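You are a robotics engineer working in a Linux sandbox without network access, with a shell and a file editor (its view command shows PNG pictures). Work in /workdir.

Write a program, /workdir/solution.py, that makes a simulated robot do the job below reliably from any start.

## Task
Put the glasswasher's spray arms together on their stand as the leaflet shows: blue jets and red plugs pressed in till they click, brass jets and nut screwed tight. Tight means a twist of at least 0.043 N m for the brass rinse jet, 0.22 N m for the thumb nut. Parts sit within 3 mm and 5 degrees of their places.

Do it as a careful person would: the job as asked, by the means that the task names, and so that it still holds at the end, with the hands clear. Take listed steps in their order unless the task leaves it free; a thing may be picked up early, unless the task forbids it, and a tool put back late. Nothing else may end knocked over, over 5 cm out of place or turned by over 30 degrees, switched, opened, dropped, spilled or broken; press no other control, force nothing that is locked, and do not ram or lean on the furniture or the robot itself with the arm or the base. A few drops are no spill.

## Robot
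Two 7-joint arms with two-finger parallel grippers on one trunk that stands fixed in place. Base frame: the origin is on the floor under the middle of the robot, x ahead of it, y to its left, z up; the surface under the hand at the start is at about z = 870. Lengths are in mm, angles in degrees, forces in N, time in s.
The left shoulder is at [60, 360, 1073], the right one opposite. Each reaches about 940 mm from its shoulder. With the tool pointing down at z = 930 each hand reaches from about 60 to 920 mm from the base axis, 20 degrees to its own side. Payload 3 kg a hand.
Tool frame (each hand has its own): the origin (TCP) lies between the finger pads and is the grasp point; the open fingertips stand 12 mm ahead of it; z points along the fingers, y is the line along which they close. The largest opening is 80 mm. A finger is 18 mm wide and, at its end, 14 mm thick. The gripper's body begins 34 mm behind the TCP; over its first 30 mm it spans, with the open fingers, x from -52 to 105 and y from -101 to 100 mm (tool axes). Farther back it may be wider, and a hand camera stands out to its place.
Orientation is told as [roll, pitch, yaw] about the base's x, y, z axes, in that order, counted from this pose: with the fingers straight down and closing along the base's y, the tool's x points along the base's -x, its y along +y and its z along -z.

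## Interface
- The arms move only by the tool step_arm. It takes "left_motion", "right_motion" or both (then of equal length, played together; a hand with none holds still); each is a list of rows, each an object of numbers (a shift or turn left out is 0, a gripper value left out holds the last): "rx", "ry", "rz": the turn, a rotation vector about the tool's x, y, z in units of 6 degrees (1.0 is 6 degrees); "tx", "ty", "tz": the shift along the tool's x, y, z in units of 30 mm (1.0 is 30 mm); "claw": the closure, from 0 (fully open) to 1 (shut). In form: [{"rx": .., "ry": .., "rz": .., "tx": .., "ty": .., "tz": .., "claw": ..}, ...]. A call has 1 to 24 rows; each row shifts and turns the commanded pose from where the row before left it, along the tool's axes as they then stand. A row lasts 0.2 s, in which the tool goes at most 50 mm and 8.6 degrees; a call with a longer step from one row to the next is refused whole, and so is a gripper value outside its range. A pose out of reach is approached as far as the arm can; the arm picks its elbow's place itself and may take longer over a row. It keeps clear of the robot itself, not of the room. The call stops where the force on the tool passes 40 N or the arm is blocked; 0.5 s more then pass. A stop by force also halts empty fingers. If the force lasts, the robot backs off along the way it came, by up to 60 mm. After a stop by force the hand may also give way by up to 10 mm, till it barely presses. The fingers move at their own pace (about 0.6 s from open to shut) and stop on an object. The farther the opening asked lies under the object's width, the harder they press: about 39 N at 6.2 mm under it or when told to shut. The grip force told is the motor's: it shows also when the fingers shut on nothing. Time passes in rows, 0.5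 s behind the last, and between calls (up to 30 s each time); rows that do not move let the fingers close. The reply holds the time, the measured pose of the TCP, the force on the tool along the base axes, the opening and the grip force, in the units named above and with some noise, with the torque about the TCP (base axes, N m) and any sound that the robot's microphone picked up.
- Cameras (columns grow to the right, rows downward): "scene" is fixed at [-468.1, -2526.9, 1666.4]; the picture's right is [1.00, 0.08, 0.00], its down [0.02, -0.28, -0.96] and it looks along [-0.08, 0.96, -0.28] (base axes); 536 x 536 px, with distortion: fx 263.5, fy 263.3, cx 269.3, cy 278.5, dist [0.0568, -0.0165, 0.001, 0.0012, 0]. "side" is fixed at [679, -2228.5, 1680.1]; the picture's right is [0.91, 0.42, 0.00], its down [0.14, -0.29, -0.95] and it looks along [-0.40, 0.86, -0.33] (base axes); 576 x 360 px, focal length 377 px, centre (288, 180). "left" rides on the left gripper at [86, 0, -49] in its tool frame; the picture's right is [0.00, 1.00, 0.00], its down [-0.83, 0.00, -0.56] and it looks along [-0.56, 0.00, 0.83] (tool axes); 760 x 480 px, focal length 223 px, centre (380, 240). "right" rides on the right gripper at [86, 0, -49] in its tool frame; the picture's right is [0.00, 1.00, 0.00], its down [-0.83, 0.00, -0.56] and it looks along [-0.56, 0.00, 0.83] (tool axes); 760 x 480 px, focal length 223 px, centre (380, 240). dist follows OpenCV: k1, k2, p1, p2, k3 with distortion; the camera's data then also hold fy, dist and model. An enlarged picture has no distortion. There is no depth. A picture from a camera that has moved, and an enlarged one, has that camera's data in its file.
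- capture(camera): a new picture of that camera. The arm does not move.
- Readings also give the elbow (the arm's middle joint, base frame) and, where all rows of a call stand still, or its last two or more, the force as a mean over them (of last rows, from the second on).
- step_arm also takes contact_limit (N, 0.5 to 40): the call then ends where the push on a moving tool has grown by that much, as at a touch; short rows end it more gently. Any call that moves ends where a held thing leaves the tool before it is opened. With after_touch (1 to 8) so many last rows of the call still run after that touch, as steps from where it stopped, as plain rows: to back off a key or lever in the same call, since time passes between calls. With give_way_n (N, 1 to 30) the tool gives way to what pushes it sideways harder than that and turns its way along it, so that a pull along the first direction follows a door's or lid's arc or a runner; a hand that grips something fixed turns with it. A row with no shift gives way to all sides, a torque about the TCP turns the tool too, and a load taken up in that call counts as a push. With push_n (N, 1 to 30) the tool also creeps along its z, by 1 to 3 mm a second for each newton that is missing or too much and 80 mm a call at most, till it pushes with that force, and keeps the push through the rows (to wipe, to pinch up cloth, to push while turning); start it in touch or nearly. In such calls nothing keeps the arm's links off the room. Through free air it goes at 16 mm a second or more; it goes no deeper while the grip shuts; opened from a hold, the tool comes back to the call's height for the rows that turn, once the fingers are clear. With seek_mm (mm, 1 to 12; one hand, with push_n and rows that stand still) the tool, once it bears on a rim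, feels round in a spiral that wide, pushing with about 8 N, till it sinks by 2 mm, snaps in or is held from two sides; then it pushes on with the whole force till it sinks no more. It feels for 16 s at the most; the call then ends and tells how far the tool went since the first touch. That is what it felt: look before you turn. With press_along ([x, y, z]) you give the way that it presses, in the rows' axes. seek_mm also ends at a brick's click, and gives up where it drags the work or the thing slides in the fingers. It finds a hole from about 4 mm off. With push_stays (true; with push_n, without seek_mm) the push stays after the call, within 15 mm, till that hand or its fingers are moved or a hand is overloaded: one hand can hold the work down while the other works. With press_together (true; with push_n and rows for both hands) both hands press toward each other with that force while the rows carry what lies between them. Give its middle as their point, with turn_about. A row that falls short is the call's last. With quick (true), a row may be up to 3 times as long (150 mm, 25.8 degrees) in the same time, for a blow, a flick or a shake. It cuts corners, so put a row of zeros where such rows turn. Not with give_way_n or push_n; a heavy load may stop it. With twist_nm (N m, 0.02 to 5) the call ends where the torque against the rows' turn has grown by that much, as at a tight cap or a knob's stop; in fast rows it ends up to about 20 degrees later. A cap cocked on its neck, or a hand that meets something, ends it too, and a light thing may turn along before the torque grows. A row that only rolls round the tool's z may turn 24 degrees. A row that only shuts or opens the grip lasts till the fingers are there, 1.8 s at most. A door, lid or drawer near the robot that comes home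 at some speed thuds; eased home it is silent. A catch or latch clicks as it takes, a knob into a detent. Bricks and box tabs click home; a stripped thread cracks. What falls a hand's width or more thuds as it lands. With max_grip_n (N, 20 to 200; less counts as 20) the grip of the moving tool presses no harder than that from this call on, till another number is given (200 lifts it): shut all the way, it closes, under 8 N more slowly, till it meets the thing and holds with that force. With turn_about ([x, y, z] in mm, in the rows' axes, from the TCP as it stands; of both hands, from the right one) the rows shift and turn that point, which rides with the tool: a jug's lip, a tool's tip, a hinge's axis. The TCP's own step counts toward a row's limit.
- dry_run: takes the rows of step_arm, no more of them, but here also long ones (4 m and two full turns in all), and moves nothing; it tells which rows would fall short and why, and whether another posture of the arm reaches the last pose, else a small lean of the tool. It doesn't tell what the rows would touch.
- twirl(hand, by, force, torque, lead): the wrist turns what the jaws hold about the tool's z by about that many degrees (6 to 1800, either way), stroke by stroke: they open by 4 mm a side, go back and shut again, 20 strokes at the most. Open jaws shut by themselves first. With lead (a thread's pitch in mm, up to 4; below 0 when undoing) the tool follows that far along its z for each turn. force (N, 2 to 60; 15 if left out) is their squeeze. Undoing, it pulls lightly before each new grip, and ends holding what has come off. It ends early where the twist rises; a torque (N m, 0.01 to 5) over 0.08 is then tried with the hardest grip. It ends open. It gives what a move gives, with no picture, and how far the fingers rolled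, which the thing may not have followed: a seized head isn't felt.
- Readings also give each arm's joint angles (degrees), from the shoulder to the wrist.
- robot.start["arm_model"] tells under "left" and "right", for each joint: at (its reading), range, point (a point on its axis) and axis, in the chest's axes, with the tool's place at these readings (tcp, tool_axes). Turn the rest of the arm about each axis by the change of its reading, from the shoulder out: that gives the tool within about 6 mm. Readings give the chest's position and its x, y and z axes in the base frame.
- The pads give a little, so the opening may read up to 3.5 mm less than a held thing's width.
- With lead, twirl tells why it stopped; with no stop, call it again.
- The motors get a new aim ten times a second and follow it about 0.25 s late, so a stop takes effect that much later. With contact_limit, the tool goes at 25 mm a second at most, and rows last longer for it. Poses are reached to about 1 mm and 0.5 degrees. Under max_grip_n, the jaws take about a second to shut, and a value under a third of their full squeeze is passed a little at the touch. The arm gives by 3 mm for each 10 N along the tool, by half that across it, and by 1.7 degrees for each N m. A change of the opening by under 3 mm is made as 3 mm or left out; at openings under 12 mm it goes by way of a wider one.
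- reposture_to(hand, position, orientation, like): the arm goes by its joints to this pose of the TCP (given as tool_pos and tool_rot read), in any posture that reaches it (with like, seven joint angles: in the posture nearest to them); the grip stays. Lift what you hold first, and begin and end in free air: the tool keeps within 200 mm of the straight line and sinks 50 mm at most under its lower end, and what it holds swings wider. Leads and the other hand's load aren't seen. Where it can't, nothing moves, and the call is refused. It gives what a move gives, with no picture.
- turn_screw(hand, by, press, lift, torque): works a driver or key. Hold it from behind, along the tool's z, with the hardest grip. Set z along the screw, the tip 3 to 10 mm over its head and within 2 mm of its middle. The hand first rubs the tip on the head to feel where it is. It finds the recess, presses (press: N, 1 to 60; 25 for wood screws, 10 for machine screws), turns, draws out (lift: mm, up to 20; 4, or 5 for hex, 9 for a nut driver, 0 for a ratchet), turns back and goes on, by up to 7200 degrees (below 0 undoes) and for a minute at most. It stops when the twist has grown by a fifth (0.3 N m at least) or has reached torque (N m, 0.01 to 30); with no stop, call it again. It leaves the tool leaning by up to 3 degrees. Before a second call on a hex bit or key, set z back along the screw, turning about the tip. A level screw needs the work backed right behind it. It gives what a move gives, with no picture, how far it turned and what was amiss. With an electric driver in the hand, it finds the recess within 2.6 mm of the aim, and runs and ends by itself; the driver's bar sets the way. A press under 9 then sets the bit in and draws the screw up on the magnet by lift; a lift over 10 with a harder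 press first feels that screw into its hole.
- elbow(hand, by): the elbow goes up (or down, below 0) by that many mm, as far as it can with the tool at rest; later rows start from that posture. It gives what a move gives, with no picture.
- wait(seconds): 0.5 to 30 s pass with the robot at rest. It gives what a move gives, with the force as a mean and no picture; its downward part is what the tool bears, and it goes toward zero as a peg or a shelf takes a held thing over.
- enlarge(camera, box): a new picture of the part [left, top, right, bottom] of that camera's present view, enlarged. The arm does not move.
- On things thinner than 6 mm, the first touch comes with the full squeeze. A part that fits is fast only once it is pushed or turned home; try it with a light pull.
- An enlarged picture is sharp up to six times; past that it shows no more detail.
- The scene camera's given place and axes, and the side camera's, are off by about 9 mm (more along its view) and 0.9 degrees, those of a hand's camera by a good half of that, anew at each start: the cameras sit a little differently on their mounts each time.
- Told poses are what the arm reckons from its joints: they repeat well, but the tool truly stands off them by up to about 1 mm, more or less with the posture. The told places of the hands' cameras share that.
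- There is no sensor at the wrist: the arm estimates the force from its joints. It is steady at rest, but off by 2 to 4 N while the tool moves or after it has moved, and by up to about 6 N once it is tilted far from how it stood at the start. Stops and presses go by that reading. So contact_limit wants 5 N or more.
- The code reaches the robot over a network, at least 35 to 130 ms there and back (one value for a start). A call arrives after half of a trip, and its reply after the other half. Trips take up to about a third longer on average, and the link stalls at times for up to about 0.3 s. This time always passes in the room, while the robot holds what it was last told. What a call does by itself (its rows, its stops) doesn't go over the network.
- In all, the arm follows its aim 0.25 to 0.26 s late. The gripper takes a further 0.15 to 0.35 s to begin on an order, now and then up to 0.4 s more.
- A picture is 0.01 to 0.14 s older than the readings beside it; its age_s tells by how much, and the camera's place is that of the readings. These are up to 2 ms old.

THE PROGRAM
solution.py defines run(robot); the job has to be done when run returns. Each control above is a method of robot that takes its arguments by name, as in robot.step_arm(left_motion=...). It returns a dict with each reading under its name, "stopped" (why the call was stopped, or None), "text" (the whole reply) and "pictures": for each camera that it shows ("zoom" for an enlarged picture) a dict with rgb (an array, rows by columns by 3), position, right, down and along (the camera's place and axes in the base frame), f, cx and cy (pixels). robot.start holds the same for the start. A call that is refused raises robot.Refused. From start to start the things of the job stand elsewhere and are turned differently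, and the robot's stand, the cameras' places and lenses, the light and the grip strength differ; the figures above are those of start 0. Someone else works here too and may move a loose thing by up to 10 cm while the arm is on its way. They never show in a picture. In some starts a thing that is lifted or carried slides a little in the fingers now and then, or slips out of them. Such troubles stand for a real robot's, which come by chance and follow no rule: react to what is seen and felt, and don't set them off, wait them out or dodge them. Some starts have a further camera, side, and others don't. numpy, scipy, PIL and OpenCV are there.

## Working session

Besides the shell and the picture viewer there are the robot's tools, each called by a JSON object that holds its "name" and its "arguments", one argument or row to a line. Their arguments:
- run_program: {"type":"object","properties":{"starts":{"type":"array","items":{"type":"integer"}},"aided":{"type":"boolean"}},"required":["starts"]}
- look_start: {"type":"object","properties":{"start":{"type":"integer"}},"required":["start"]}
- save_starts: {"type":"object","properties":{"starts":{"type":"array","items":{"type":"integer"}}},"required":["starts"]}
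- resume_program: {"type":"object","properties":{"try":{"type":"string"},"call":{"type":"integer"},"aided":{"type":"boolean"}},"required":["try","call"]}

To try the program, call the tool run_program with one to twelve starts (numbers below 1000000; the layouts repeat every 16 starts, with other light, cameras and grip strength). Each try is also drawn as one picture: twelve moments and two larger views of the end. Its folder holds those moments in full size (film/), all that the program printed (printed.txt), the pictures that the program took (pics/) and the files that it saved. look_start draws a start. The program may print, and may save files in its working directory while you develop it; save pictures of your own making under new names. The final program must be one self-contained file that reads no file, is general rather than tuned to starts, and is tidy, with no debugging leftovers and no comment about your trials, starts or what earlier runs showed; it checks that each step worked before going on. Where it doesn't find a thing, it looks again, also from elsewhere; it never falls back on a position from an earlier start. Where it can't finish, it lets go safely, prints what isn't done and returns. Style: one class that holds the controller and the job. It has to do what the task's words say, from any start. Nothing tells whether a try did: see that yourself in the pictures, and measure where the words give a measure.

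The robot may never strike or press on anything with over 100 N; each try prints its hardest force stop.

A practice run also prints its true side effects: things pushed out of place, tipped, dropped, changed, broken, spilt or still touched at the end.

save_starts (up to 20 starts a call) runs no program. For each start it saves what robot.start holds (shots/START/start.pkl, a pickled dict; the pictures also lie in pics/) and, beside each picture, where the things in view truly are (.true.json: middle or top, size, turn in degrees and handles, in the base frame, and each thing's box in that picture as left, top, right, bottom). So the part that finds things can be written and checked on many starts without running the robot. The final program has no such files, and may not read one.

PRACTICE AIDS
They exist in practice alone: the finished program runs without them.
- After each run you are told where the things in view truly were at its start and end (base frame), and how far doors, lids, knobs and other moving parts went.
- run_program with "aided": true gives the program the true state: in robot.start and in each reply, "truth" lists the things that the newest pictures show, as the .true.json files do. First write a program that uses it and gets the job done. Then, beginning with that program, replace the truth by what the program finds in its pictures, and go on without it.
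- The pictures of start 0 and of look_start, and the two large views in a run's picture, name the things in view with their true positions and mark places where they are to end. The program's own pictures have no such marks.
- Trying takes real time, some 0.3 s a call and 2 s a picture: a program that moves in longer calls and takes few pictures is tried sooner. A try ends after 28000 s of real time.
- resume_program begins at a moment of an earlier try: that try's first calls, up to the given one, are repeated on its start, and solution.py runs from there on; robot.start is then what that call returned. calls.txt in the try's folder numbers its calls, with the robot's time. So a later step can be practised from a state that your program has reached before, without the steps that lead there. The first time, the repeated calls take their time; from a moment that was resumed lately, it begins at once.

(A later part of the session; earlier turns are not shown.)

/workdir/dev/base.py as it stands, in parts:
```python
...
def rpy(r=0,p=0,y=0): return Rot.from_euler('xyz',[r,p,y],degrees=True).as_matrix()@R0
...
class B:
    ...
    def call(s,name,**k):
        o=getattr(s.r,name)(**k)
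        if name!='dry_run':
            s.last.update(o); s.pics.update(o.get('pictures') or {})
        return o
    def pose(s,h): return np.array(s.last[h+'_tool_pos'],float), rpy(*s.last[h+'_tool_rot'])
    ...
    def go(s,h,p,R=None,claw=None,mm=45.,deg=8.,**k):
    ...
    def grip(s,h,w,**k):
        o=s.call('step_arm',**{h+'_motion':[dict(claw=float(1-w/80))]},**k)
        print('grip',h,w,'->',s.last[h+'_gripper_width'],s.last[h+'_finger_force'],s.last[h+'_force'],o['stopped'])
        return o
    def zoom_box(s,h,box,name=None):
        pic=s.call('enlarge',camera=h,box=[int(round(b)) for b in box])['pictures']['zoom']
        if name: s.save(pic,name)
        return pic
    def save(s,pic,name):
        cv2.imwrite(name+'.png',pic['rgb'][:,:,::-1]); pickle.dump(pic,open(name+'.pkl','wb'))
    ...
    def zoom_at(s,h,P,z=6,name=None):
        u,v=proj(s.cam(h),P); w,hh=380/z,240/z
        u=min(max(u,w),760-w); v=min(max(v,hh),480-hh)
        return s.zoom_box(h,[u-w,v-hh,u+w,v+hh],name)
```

{"name": "run_program", "arguments": {
  "starts": [0]
}}

```text
start 0: the program ran to its end; ended at 4 s after 5 calls; force stops 0; side effects: none; picture: runs/003_start0/film.png
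truly, at the start (base frame, mm): thrust ring middle [710.0, -100.0, 891.0], turned -90.0 degrees; wide wash arm middle [846.0, 256.0, 889.0], turned -82.0 degrees; spacer sleeve middle [710.0, -165.0, 889.0], turned -90.0 degrees; narrow rinse arm middle [840.0, -155.0, 887.0], turned -90.0 degrees; spindle washer middle [710.0, -225.0, 888.0], turned -90.0 degrees; push-in jet middle [643.0, 241.0, 885.0], turned 26.0 degrees; push-in jet middle [633.0, 287.0, 885.0], turned 180.0 degrees; push-in jet middle [758.0, 161.0, 885.0], turned -103.0 degrees; push-in jet middle [640.0, 184.0, 885.0], turned 179.0 degrees; push-in jet middle [608.0, 220.0, 879.0], turned -159.0 degrees; push-in jet middle [794.0, 54.0, 885.0], turned 173.0 degrees; flush plug middle [715.0, 325.0, 889.0], turned -90.0 degrees; flush plug middle [770.0, 325.0, 889.0], turned -90.0 degrees; brass rinse jet middle [863.0, 14.0, 885.0], turned -146.0 degrees; brass rinse jet middle [929.0, -193.0, 877.0], turned -35.0 degrees; brass rinse jet middle [622.0, -242.0, 885.0], turned -81.0 degrees
truly, at the end (base frame, mm): thrust ring middle [710.0, -100.0, 891.0], turned -90.0 degrees; wide wash arm middle [846.0, 256.0, 889.0], turned -82.0 degrees; spacer sleeve middle [710.0, -165.0, 889.0], turned -90.0 degrees; narrow rinse arm middle [840.0, -155.0, 887.0], turned -90.0 degrees; spindle washer middle [710.0, -225.0, 888.0], turned -90.0 degrees; push-in jet middle [643.0, 241.0, 885.0], turned 26.0 degrees; push-in jet middle [633.0, 287.0, 885.0], turned 180.0 degrees; push-in jet middle [758.0, 161.0, 885.0], turned -103.0 degrees; push-in jet middle [640.0, 184.0, 885.0], turned 179.0 degrees; push-in jet middle [608.0, 220.0, 879.0], turned -159.0 degrees; push-in jet middle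 [794.0, 54.0, 885.0], turned 173.0 degrees; flush plug middle [715.0, 325.0, 889.0], turned -90.0 degrees; flush plug middle [770.0, 325.0, 889.0], turned -90.0 degrees; brass rinse jet middle [863.0, 14.0, 885.0], turned -146.0 degrees; brass rinse jet middle [929.0, -193.0, 877.0], turned -35.0 degrees; brass rinse jet middle [622.0, -242.0, 885.0], turned -81.0 degrees
go left [ 700  150 1200] err [-0.7  0.1  0.2] [0.  0.1 0. ] F [-0.7, 0.6, 1.4] w 79.9 None t 2.0
time_s: 2.0
left_tool_pos: [699.3, 150.1, 1200.2]
left_tool_rot: [0.0, -9.9, 0.0]
left_force: [-0.7, 0.6, 1.4]
left_wrist_torque: [-0.05, 0.1, 0.0]
left_gripper_width: 79.9
left_finger_force: 0.0
left_joint angles: [15.0, 15.0, 4.8, 82.4, -4.8, 73.4, 20.5]
left_elbow: [214.0, 311.8, 1357.1]
right_tool_pos: [481.1, -211.8, 1211.0]
right_tool_rot: [0.0, -0.1, -0.2]
right_force: [-0.2, 1.6, -0.1]
right_wrist_torque: [-0.23, -0.02, 0.08]
right_gripper_width: 79.9
right_finger_force: 0.0
right_joint angles: [8.2, -20.9, 9.3, 119.8, 3.3, 80.8, 16.6]
right_elbow: [22.0, -352.1, 1397.0]
left joints allow a turn about the tool's z of: [230.0, -100.0]
chest position: [0.2, 0.0, 1073.0]
chest axes: [[1.0, 0.0, 0.0], [0.0, 1.0, 0.0], [0.0, 0.0, 1.0]]
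[]
go left [ 760  150 1180] err [0.  0.1 0.4] [ 0.23  0.2  -0.11] F [1.1, 0.0, -1.6] w 79.9 None t 3.5
{'stopped': None, 'text': 'left hand would fall short: row 1 (row 1: the arm is stretched; short by 117.0 mm and 14.0 degrees; no clear posture reaches the last pose from here)', 'left hand would fall short': 'row 1 (row 1: the arm is stretched; short by 117.0 mm and 14.0 degrees; no clear posture reaches the last pose from here)', 'pictures': {}}
```

```bash
cd /workdir; ls runs/003_start0 runs/003_start0/pics; cat runs/003_start0/calls.txt; python3 -c "
import cv2
a=cv2.imread('runs/003_start0/a.png')[::-1,::-1]; b=cv2.imread('runs/003_start0/b.png')[::-1,::-1]
cv2.imwrite('my/v.png',cv2.vconcat([a.copy(),b.copy()]))"
```

```text
runs/003_start0:
a.pkl
a.png
b.pkl
b.png
calls.txt
film
film.png
pics
printed.txt
solution.py

runs/003_start0/pics:
000_left.json
000_left.png
000_right.json
000_right.png
000_scene.json
000_scene.png
000_side.json
000_side.png
003_left.json
003_left.png
004_zoom.json
004_zoom.png
1 2.0 s step_arm
2 3.5 s step_arm
3 3.6 s capture
4 3.8 s enlarge
5 3.9 s dry_run
```

View /workdir/my/v.png

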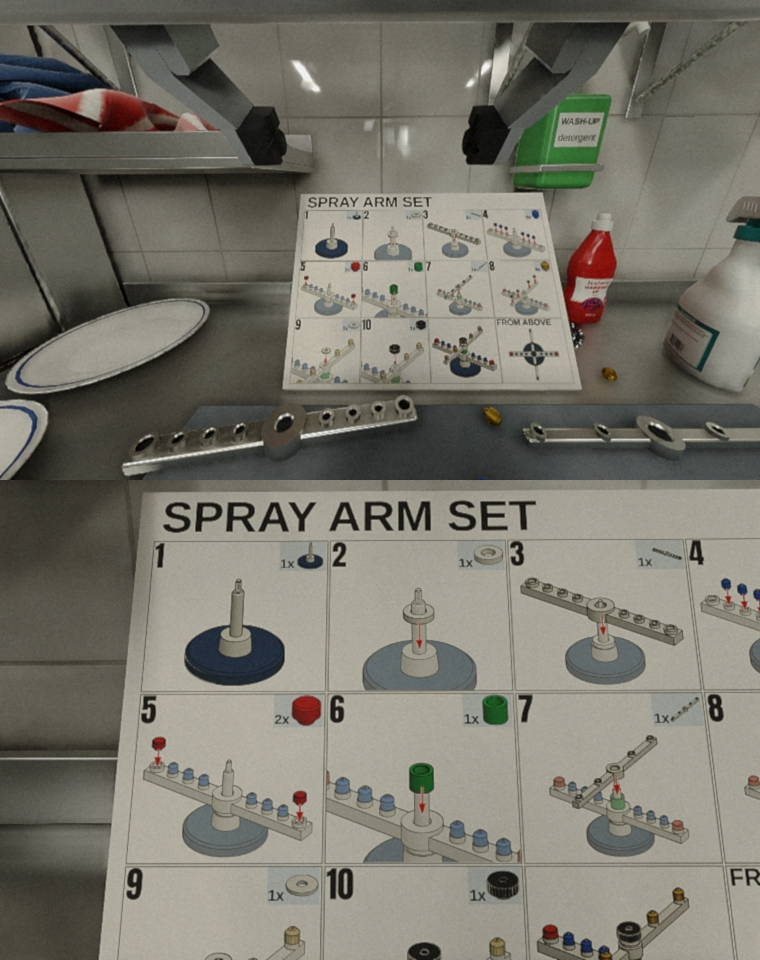

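```bash
cd /workdir; cat > dev/e1.py <<'EOF'
def run(robot):
    b=B(robot)
    o=b.go('left',[800,110,1130],rpy(0,-35,0))
    p=b.call('capture',camera='left')['pictures']['left']; b.save(p,'a')
    for j,v in enumerate((120,185,250)):
        for i,u in enumerate((215,325,435)):
            b.zoom_box('left',[u-66,v-42,u+66,v+42],f'z{j}{i}')
EOF
cat dev/base.py dev/e1.py > solution.py
```

```text
(no output)
```

{"name": "run_program", "arguments": {
  "starts": [0]
}}

```text
start 0: the program ran to its end; ended at 4 s after 11 calls; force stops 0; side effects: none; picture: runs/004_start0/film.png
truly, at the start (base frame, mm): thrust ring middle [710.0, -100.0, 891.0], turned -90.0 degrees; wide wash arm middle [846.0, 256.0, 889.0], turned -82.0 degrees; spacer sleeve middle [710.0, -165.0, 889.0], turned -90.0 degrees; narrow rinse arm middle [840.0, -155.0, 887.0], turned -90.0 degrees; spindle washer middle [710.0, -225.0, 888.0], turned -90.0 degrees; push-in jet middle [643.0, 241.0, 885.0], turned 26.0 degrees; push-in jet middle [633.0, 287.0, 885.0], turned 180.0 degrees; push-in jet middle [758.0, 161.0, 885.0], turned -103.0 degrees; push-in jet middle [640.0, 184.0, 885.0], turned 179.0 degrees; push-in jet middle [608.0, 220.0, 879.0], turned -159.0 degrees; push-in jet middle [794.0, 54.0, 885.0], turned 173.0 degrees; flush plug middle [715.0, 325.0, 889.0], turned -90.0 degrees; flush plug middle [770.0, 325.0, 889.0], turned -90.0 degrees; brass rinse jet middle [863.0, 14.0, 885.0], turned -146.0 degrees; brass rinse jet middle [929.0, -193.0, 877.0], turned -35.0 degrees; brass rinse jet middle [622.0, -242.0, 885.0], turned -81.0 degrees
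truly, at the end (base frame, mm): thrust ring middle [710.0, -100.0, 891.0], turned -90.0 degrees; wide wash arm middle [846.0, 256.0, 889.0], turned -82.0 degrees; spacer sleeve middle [710.0, -165.0, 889.0], turned -90.0 degrees; narrow rinse arm middle [840.0, -155.0, 887.0], turned -90.0 degrees; spindle washer middle [710.0, -225.0, 888.0], turned -90.0 degrees; push-in jet middle [643.0, 241.0, 885.0], turned 26.0 degrees; push-in jet middle [633.0, 287.0, 885.0], turned 180.0 degrees; push-in jet middle [758.0, 161.0, 885.0], turned -103.0 degrees; push-in jet middle [640.0, 184.0, 885.0], turned 179.0 degrees; push-in jet middle [608.0, 220.0, 879.0], turned -159.0 degrees; push-in jet middle [794.0, 54.0, 885.0], turned 173.0 degrees; flush plug middle [715.0, 325.0, 889.0], turned -90.0 degrees; flush plug middle [770.0, 325.0, 889.0], turned -90.0 degrees; brass rinse jet middle [863.0, 14.0, 885.0], turned -146.0 degrees; brass rinse jet middle [929.0, -193.0, 877.0], turned -35.0 degrees; brass rinse jet middle [622.0, -242.0, 885.0], turned -81.0 degrees
go left [ 800  110 1130] err [-0.6  1.2  1. ] [-0.08 -0.    0.04] F [-0.7, -1.3, -1.1] w 79.9 None t 2.4
```

```bash
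cd /workdir; python3 -c "
import cv2,pickle,glob,numpy as np
d=sorted(glob.glob('runs/*'))[-1]
a=pickle.load(open(d+'/a.pkl','rb'))
S=4
W=np.zeros((480*S,760*S,3),np.uint8); W[:]=cv2.resize(a['rgb'],None,fx=S,fy=S)
for f in sorted(glob.glob(d+'/z*.pkl')):
    z=pickle.load(open(f,'rb')); k=a['f']*S/z['f']
    M=np.array([[k,0,a['cx']*S-k*z['cx']],[0,k,a['cy']*S-k*z['cy']]])
    im=cv2.warpAffine(z['rgb'],M,(760*S,480*S),flags=cv2.INTER_LINEAR); m=cv2.warpAffine(np.ones((480,760),np.float32),M,(760*S,480*S))>.99
    W[m]=im[m]
cv2.imwrite('my/v.png',W[70*S:300*S,140*S:510*S][::-1,::-1,::-1])"
```

```text
(no output)
```

View /workdir/my/v.png

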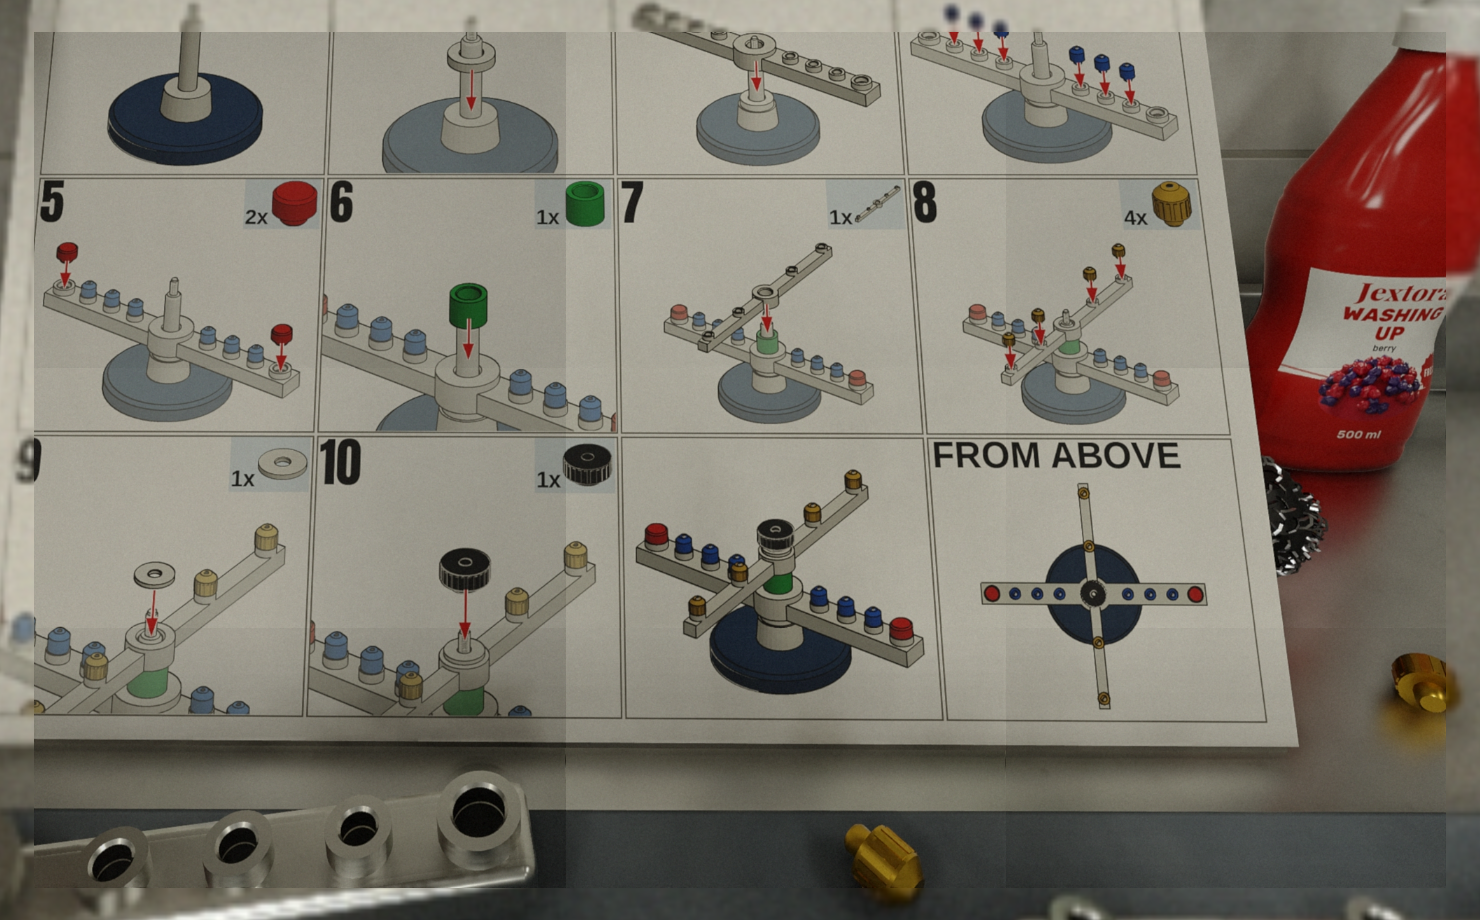

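```bash
cd /workdir; cat > dev/e1.py <<'EOF'
def run(robot):
    b=B(robot)
    b.go('left',[550,150,1150],rpy(0,0,0))
    b.go('right',[550,-150,1130],rpy(0,-50,90))
    b.save(b.call('capture',camera='right')['pictures']['right'],'g0')
    b.zoom_at('right',[550,150,1220],2.5,'g1')
    b.zoom_at('right',[550,150,1170],6,'g2')
    b.go('left',[550,150,1150],rpy(0,0,-90))
    b.zoom_at('right',[550,150,1220],2.5,'g3')
    b.zoom_at('right',[550,150,1170],6,'g4')
    b.grip('left',15)
    b.zoom_at('right',[550,150,1220],2.5,'g5')
    b.zoom_at('right',[550,150,1170],6,'g6')
    b.save(b.call('capture',camera='left')['pictures']['left'],'g7')
    b.zoom_at('left',b.pose('left')[0],4,'g8')
    b.go('left',[550,150,1150],rpy(0,0,0))
    b.zoom_at('right',[550,150,1220],2.5,'g9')
    b.zoom_at('right',[550,150,1170],6,'g10')
EOF
cat dev/base.py dev/e1.py > solution.py
cat > dev/mont.py <<'EOF'
import sys,cv2,glob,numpy as np,os
# usage: mont.py rundir|last cols scale flip names...
d=sys.argv[1]
if d=='last': d=sorted(glob.glob('/workdir/runs/*'))[-1]
cols=int(sys.argv[2]); sc=float(sys.argv[3]); flip=int(sys.argv[4]); ims=[]
for n in sys.argv[5:]:
    for f in sorted(glob.glob(os.path.join(d,n+'.png'))):
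        im=cv2.imread(f)
        if flip: im=im[::-1,::-1].copy()
        im=cv2.resize(im,(int(760*sc),int(480*sc)),interpolation=cv2.INTER_AREA if sc<1 else cv2.INTER_CUBIC)
        cv2.putText(im,os.path.basename(f)[:-4],(4,14),0,0.5,(0,255,255),1); ims.append(im)
while len(ims)%cols: ims.append(np.zeros_like(ims[0]))
cv2.imwrite('/workdir/my/v.png',np.vstack([np.hstack(ims[i:i+cols]) for i in range(0,len(ims),cols)]))
print(d,len(ims))
EOF
```

```text
(no output)
```

{"name": "run_program", "arguments": {
  "starts": [0]
}}

```text
start 0: the program ran to its end; ended at 13 s after 16 calls; force stops 0; side effects: none; picture: runs/005_start0/film.png
truly, at the start (base frame, mm): thrust ring middle [710.0, -100.0, 891.0], turned -90.0 degrees; wide wash arm middle [846.0, 256.0, 889.0], turned -82.0 degrees; spacer sleeve middle [710.0, -165.0, 889.0], turned -90.0 degrees; narrow rinse arm middle [840.0, -155.0, 887.0], turned -90.0 degrees; spindle washer middle [710.0, -225.0, 888.0], turned -90.0 degrees; push-in jet middle [643.0, 241.0, 885.0], turned 26.0 degrees; push-in jet middle [633.0, 287.0, 885.0], turned 180.0 degrees; push-in jet middle [758.0, 161.0, 885.0], turned -103.0 degrees; push-in jet middle [640.0, 184.0, 885.0], turned 179.0 degrees; push-in jet middle [608.0, 220.0, 879.0], turned -159.0 degrees; push-in jet middle [794.0, 54.0, 885.0], turned 173.0 degrees; flush plug middle [715.0, 325.0, 889.0], turned -90.0 degrees; flush plug middle [770.0, 325.0, 889.0], turned -90.0 degrees; brass rinse jet middle [863.0, 14.0, 885.0], turned -146.0 degrees; brass rinse jet middle [929.0, -193.0, 877.0], turned -35.0 degrees; brass rinse jet middle [622.0, -242.0, 885.0], turned -81.0 degrees
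truly, at the end (base frame, mm): thrust ring middle [710.0, -100.0, 891.0], turned -90.0 degrees; wide wash arm middle [846.0, 256.0, 889.0], turned -82.0 degrees; spacer sleeve middle [710.0, -165.0, 889.0], turned -90.0 degrees; narrow rinse arm middle [840.0, -155.0, 887.0], turned -90.0 degrees; spindle washer middle [710.0, -225.0, 888.0], turned -90.0 degrees; push-in jet middle [643.0, 241.0, 885.0], turned 26.0 degrees; push-in jet middle [633.0, 287.0, 885.0], turned 180.0 degrees; push-in jet middle [758.0, 161.0, 885.0], turned -103.0 degrees; push-in jet middle [640.0, 184.0, 885.0], turned 179.0 degrees; push-in jet middle [608.0, 220.0, 879.0], turned -159.0 degrees; push-in jet middle [794.0, 54.0, 885.0], turned 173.0 degrees; flush plug middle [715.0, 325.0, 889.0], turned -90.0 degrees; flush plug middle [770.0, 325.0, 889.0], turned -90.0 degrees; brass rinse jet middle [863.0, 14.0, 885.0], turned -146.0 degrees; brass rinse jet middle [929.0, -193.0, 877.0], turned -35.0 degrees; brass rinse jet middle [764.0, -363.0, 877.0], turned 91.0 degrees
go left [ 550  150 1150] err [-1.  -0.4 -0.4] [ 0.  -0.1  0. ] F [0.9, 1.4, 1.6] w 79.9 None t 1.1
go right [ 550 -150 1130] err [ 0.1 -0.1  0.5] [0.3  0.06 0.18] F [-2.1, -0.1, -1.9] w 79.9 None t 4.3
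go left [ 550  150 1150] err [ 0.3  0.2 -0.5] [ 0.1  0.2 -0.2] F [1.0, 1.7, 0.6] w 79.9 None t 7.8
grip left 15 -> 15.4 0.0 [1.0, 1.6, 0.6] None
go left [ 550  150 1150] err [ 0.2  0.6 -0.1] [ 0.  -0.4  0. ] F [-0.9, 0.0, 1.1] w 15.4 None t 13.1
```

```bash
cd /workdir; python3 dev/mont.py last 3 0.7 1 g0 g1 g2 g3 g4 g5 g6 g7 g8 g9 g10
```

```text
/workdir/runs/005_start0 12
```

View /workdir/my/v.png

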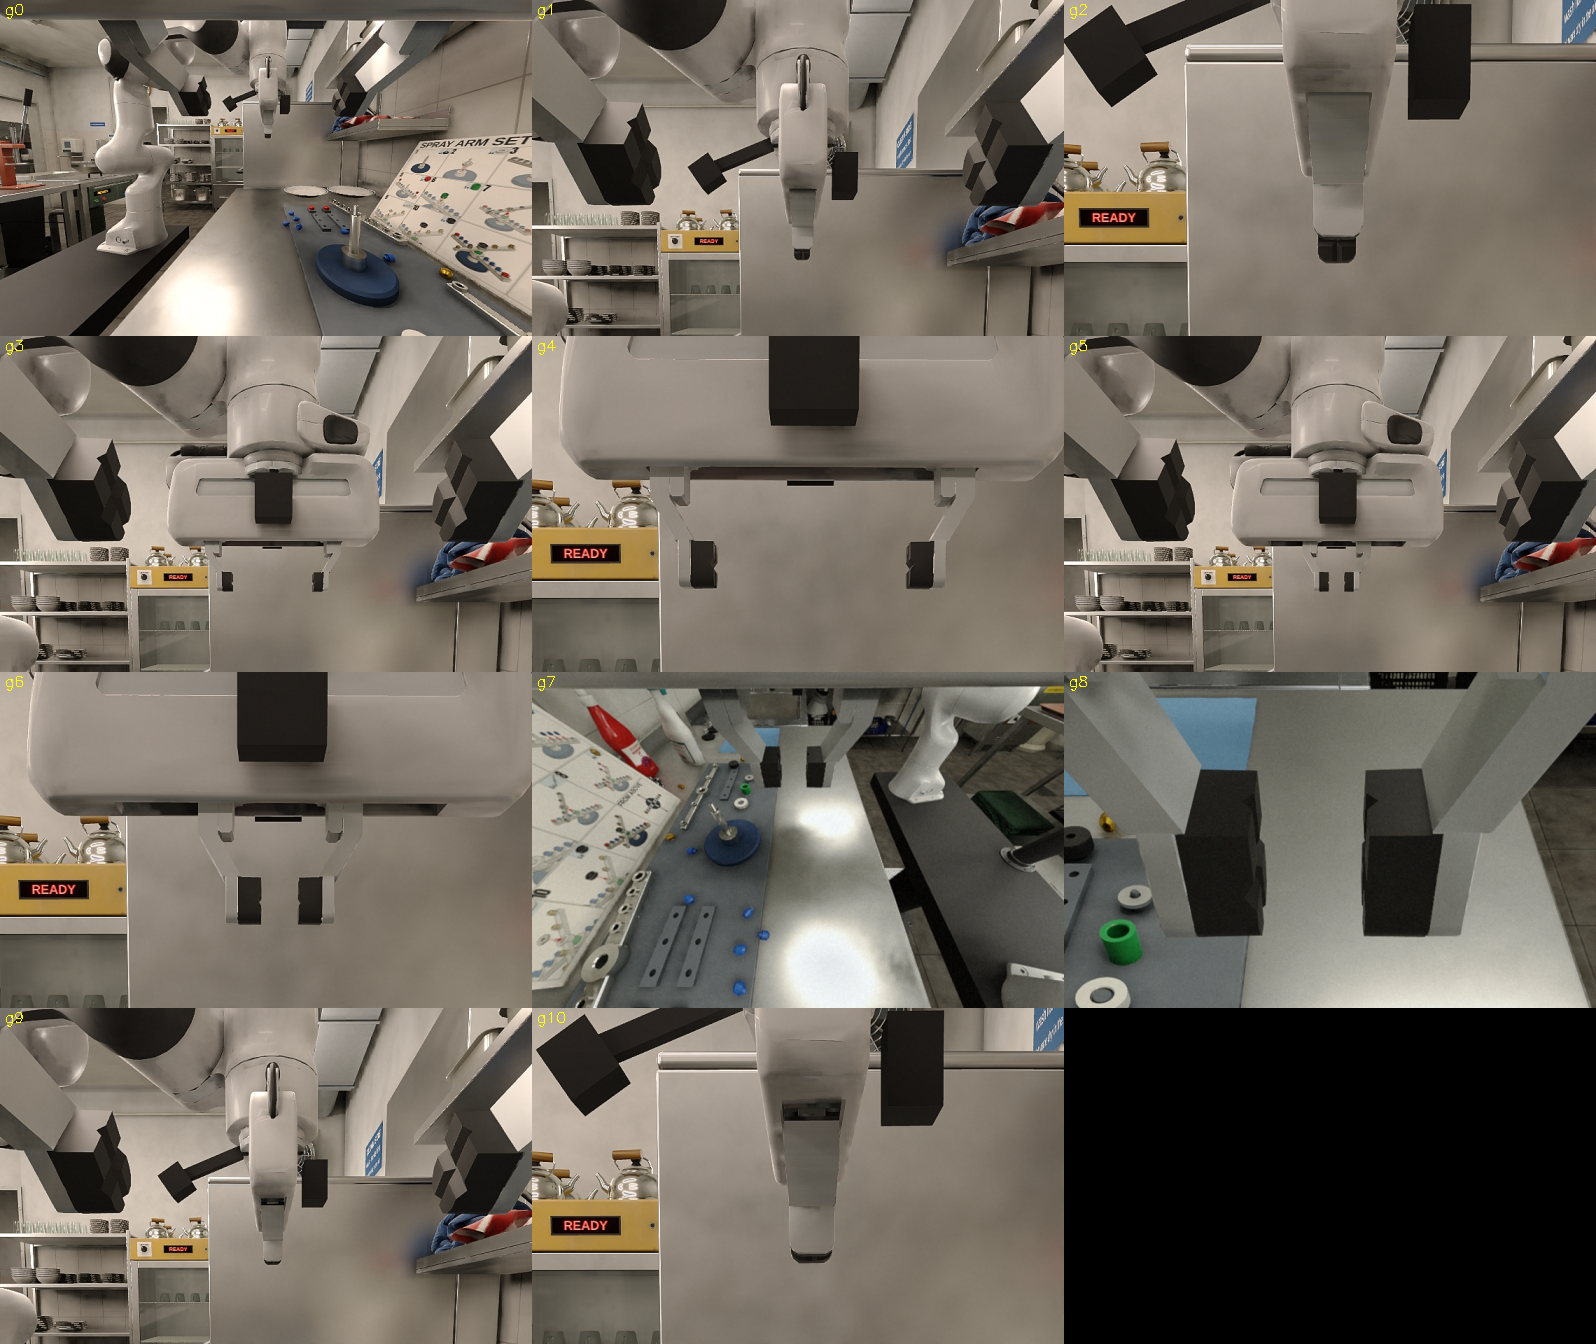

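```bash
cd /workdir; cat > dev/e1.py <<'EOF'
def run(robot):
    b=B(robot); seen={}
    def z(h,P,zz,n):
        b.zoom_at(h,P,zz,n)
        for t in b.last.get('truth',[]): seen[(t['name'],tuple(t['centre']))]=t
    b.go('left',[550,350,1150],rpy(0,0,0))
    b.go('right',[600,-100,1000],rpy(0,-25,45))
    z('right',[700,0,940],3,'a0')
    b.go('right',[600,-100,960],rpy(0,-25,45))
    z('right',[700,0,940],2,'a1')
    z('right',[700,0,990],6,'a2')
    z('right',[700,0,920],4,'a3')
    b.go('right',[660,-200,1000],rpy(0,-10,0))
    b.go('right',[660,-200,940],rpy(0,-20,0))
    z('right',[710,-100,890],6,'a4')
    z('right',[710,-165,890],6,'a5')
    z('right',[710,-225,890],6,'a6')
    z('right',[770,-300,890],6,'a7')
    z('right',[770,-200,890],3,'a8')
    b.go('right',[760,-200,960],rpy(0,0,0))
    b.save(b.call('capture',camera='right')['pictures']['right'],'b0')
    z('right',[710,-100,890],6,'b1')
    z('right',[710,-165,890],6,'b2')
    z('right',[710,-225,890],6,'b3')
    z('right',[770,-300,890],6,'b4')
    z('right',[770,-200,890],3,'b5')
    z('right',[764,-363,877],6,'b6')
    z('right',[840,-155,890],6,'b7')
    z('right',[840,-220,890],6,'b8')
    b.go('right',[600,-300,1150],rpy(0,0,0))
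    b.go('left',[700,250,960],rpy(0,0,0))
    b.save(b.call('capture',camera='left')['pictures']['left'],'c0')
    z('left',[643,241,885],6,'c1')
    z('left',[633,287,885],6,'c2')
    z('left',[715,325,889],6,'c3')
    z('left',[715,230,889],3,'c4')
    b.go('left',[780,250,960],rpy(0,-10,0))
    z('left',[846,256,889],6,'c5')
    z('left',[836,340,889],4,'c6')
    z('left',[856,160,889],4,'c7')
    z('left',[770,325,889],6,'c8')
    for k in sorted(seen): print(seen[k])
EOF
cat dev/base.py dev/e1.py > solution.py
```

```text
(no output)
```

{"name": "run_program", "arguments": {
  "starts": [0],
  "aided": true
}}

```text
start 0: the program ran to its end; ended at 18 s after 36 calls; force stops 0; side effects: none; picture: runs/006_start0/film.png
truly, at the start (base frame, mm): thrust ring middle [710.0, -100.0, 891.0], turned -90.0 degrees; wide wash arm middle [846.0, 256.0, 889.0], turned -82.0 degrees; spacer sleeve middle [710.0, -165.0, 889.0], turned -90.0 degrees; narrow rinse arm middle [840.0, -155.0, 887.0], turned -90.0 degrees; spindle washer middle [710.0, -225.0, 888.0], turned -90.0 degrees; push-in jet middle [643.0, 241.0, 885.0], turned 26.0 degrees; push-in jet middle [633.0, 287.0, 885.0], turned 180.0 degrees; push-in jet middle [758.0, 161.0, 885.0], turned -103.0 degrees; push-in jet middle [640.0, 184.0, 885.0], turned 179.0 degrees; push-in jet middle [608.0, 220.0, 879.0], turned -159.0 degrees; push-in jet middle [794.0, 54.0, 885.0], turned 173.0 degrees; flush plug middle [715.0, 325.0, 889.0], turned -90.0 degrees; flush plug middle [770.0, 325.0, 889.0], turned -90.0 degrees; brass rinse jet middle [863.0, 14.0, 885.0], turned -146.0 degrees; brass rinse jet middle [929.0, -193.0, 877.0], turned -35.0 degrees; brass rinse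 jet middle [622.0, -242.0, 885.0], turned -81.0 degrees
truly, at the end (base frame, mm): thrust ring middle [710.0, -100.0, 891.0], turned -90.0 degrees; wide wash arm middle [846.0, 256.0, 889.0], turned -82.0 degrees; spacer sleeve middle [710.0, -165.0, 889.0], turned -90.0 degrees; narrow rinse arm middle [840.0, -155.0, 887.0], turned -90.0 degrees; spindle washer middle [710.0, -225.0, 888.0], turned -90.0 degrees; push-in jet middle [643.0, 241.0, 885.0], turned 26.0 degrees; push-in jet middle [633.0, 287.0, 885.0], turned 180.0 degrees; push-in jet middle [758.0, 161.0, 885.0], turned -103.0 degrees; push-in jet middle [640.0, 184.0, 885.0], turned 179.0 degrees; push-in jet middle [608.0, 220.0, 879.0], turned -159.0 degrees; push-in jet middle [794.0, 54.0, 885.0], turned 173.0 degrees; flush plug middle [715.0, 325.0, 889.0], turned -90.0 degrees; flush plug middle [770.0, 325.0, 889.0], turned -90.0 degrees; brass rinse jet middle [863.0, 14.0, 885.0], turned -146.0 degrees; brass rinse jet middle [929.0, -193.0, 877.0], turned -35.0 degrees; brass rinse jet middle [622.0, -242.0, 885.0], turned -81.0 degrees
50 960] err [ 0.2  0.1 -0.9] [0. 0. 0.] F [0.7, 1.7, 0.6] w 79.9 None t 17.4
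{'name': 'brass rinse jet', 'centre': [622.0, -242.0, 885.0], 'size': [15.0, 15.0, 19.0], 'yaw': -81.0, 'tilt': 90, 'foot_top_z': [878.0, 893.0]}
{'name': 'brass rinse jet', 'centre': [764.0, -363.0, 877.0], 'size': [15.0, 15.0, 19.0], 'yaw': 91.0, 'tilt': 90, 'foot_top_z': [870.0, 885.0]}
{'name': 'brass rinse jet', 'centre': [863.0, 14.0, 885.0], 'size': [15.0, 15.0, 19.0], 'yaw': -146.0, 'tilt': 90, 'foot_top_z': [878.0, 893.0]}
{'name': 'brass rinse jet', 'centre': [929.0, -193.0, 877.0], 'size': [15.0, 15.0, 19.0], 'yaw': -35.0, 'tilt': 90, 'foot_top_z': [870.0, 885.0]}
{'name': 'flush plug', 'centre': [715.0, 325.0, 889.0], 'size': [21.0, 21.0, 16.0], 'yaw': -90.0, 'tilt': 0, 'foot_top_z': [881.0, 897.0]}
{'name': 'flush plug', 'centre': [770.0, 325.0, 889.0], 'size': [21.0, 21.0, 16.0], 'yaw': -90.0, 'tilt': 0, 'foot_top_z': [881.0, 897.0]}
{'name': 'narrow rinse arm', 'centre': [840.0, -155.0, 887.0], 'size': [290.0, 34.0, 19.0], 'yaw': -90.0, 'tilt': 0, 'foot_top_z': [878.0, 897.0]}
{'name': 'push-in jet', 'centre': [608.0, 220.0, 879.0], 'size': [15.0, 15.0, 20.0], 'yaw': -159.0, 'tilt': 114, 'foot_top_z': [867.0, 891.0]}
{'name': 'push-in jet', 'centre': [633.0, 287.0, 885.0], 'size': [15.0, 15.0, 20.0], 'yaw': 180.0, 'tilt': 90, 'foot_top_z': [878.0, 893.0]}
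{'name': 'push-in jet', 'centre': [640.0, 184.0, 885.0], 'size': [15.0, 15.0, 20.0], 'yaw': 179.0, 'tilt': 90, 'foot_top_z': [878.0, 893.0]}
{'name': 'push-in jet', 'centre': [643.0, 241.0, 885.0], 'size': [15.0, 15.0, 20.0], 'yaw': 26.0, 'tilt': 90, 'foot_top_z': [878.0, 893.0]}
{'name': 'push-in jet', 'centre': [758.0, 161.0, 885.0], 'size': [15.0, 15.0, 20.0], 'yaw': -103.0, 'tilt': 90, 'foot_top_z': [878.0, 893.0]}
{'name': 'push-in jet', 'centre': [794.0, 54.0, 885.0], 'size': [15.0, 15.0, 20.0], 'yaw': 173.0, 'tilt': 90, 'foot_top_z': [878.0, 893.0]}
{'name': 'spacer sleeve', 'centre': [710.0, -165.0, 889.0], 'size': [27.0, 27.0, 22.0], 'yaw': -90.0, 'tilt': 0, 'foot_top_z': [878.0, 900.0]}
{'name': 'spindle washer', 'centre': [710.0, -225.0, 888.0], 'size': [28.0, 28.0, 3.0], 'yaw': -90.0, 'tilt': 0, 'foot_top_z': [887.0, 890.0]}
{'name': 'thrust ring', 'centre': [710.0, -100.0, 891.0], 'size': [36.0, 36.0, 8.0], 'yaw': -90.0, 'tilt': 0, 'foot_top_z': [887.0, 895.0]}
{'name': 'wide wash arm', 'centre': [846.0, 256.0, 889.0], 'size': [302.0, 46.0, 23.0], 'yaw': -82.0, 'tilt': 0, 'foot_top_z': [878.0, 901.0]}
```

```bash
cd /workdir; python3 dev/mont.py last 3 0.7 1 a?; cp my/v.png my/va.png; python3 dev/mont.py last 3 0.7 1 b?; cp my/v.png my/vb.png; python3 dev/mont.py last 3 0.7 1 c?; cp my/v.png my/vc.png; grep -v "push-in\|brass" $(ls -d runs/* | tail -1)/printed.txt
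```

```text
/workdir/runs/006_start0 9
/workdir/runs/006_start0 9
/workdir/runs/006_start0 9
go left [ 550  350 1150] err [-1.   0.1 -0.2] [-0.1 -0.1 -0.1] F [-0.9, -0.9, 1.6] w 79.9 None t 1.6
go right [ 600 -100 1000] err [0.2 0.4 0.1] [ 0.07 -0.07  0.1 ] F [-0.6, -0.3, -0.8] w 79.9 None t 3.6
go right [ 600 -100  960] err [-1.1  0.2 -0.3] [ 0.14 -0.14 -0.  ] F [-1.7, 1.1, -0.7] w 79.9 None t 4.6
go right [ 660 -200 1000] err [ 0.7 -0.7  0.2] [-0.1   0.3  -0.22] F [0.5, 0.9, -1.4] w 79.9 None t 6.8
go right [ 660 -200  940] err [-0.2  0.8 -0.1] [ 0.09 -0.2   0.03] F [-2.3, 0.4, -0.4] w 79.9 None t 8.0
go right [ 760 -200  960] err [ 0.2 -0.1 -0.7] [-0.3  0.2  0.2] F [-0.3, 1.3, -1.0] w 79.9 None t 10.0
go right [ 600 -300 1150] err [0.1 1.  0.7] [0.1 0.  0. ] F [0.7, 2.5, -0.5] w 79.9 None t 13.7
go left [700 250 960] err [ 0.  -0.1 -0.1] [ 0.1  0.1 -0. ] F [0.0, 2.0, -0.8] w 79.9 None t 15.6
go left [780 250 960] err [ 0.2  0.1 -0.9] [0. 0. 0.] F [0.7, 1.7, 0.6] w 79.9 None t 17.4
{'name': 'flush plug', 'centre': [715.0, 325.0, 889.0], 'size': [21.0, 21.0, 16.0], 'yaw': -90.0, 'tilt': 0, 'foot_top_z': [881.0, 897.0]}
{'name': 'flush plug', 'centre': [770.0, 325.0, 889.0], 'size': [21.0, 21.0, 16.0], 'yaw': -90.0, 'tilt': 0, 'foot_top_z': [881.0, 897.0]}
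{'name': 'narrow rinse arm', 'centre': [840.0, -155.0, 887.0], 'size': [290.0, 34.0, 19.0], 'yaw': -90.0, 'tilt': 0, 'foot_top_z': [878.0, 897.0]}
{'name': 'spacer sleeve', 'centre': [710.0, -165.0, 889.0], 'size': [27.0, 27.0, 22.0], 'yaw': -90.0, 'tilt': 0, 'foot_top_z': [878.0, 900.0]}
{'name': 'spindle washer', 'centre': [710.0, -225.0, 888.0], 'size': [28.0, 28.0, 3.0], 'yaw': -90.0, 'tilt': 0, 'foot_top_z': [887.0, 890.0]}
{'name': 'thrust ring', 'centre': [710.0, -100.0, 891.0], 'size': [36.0, 36.0, 8.0], 'yaw': -90.0, 'tilt': 0, 'foot_top_z': [887.0, 895.0]}
{'name': 'wide wash arm', 'centre': [846.0, 256.0, 889.0], 'size': [302.0, 46.0, 23.0], 'yaw': -82.0, 'tilt': 0, 'foot_top_z': [878.0, 901.0]}
```

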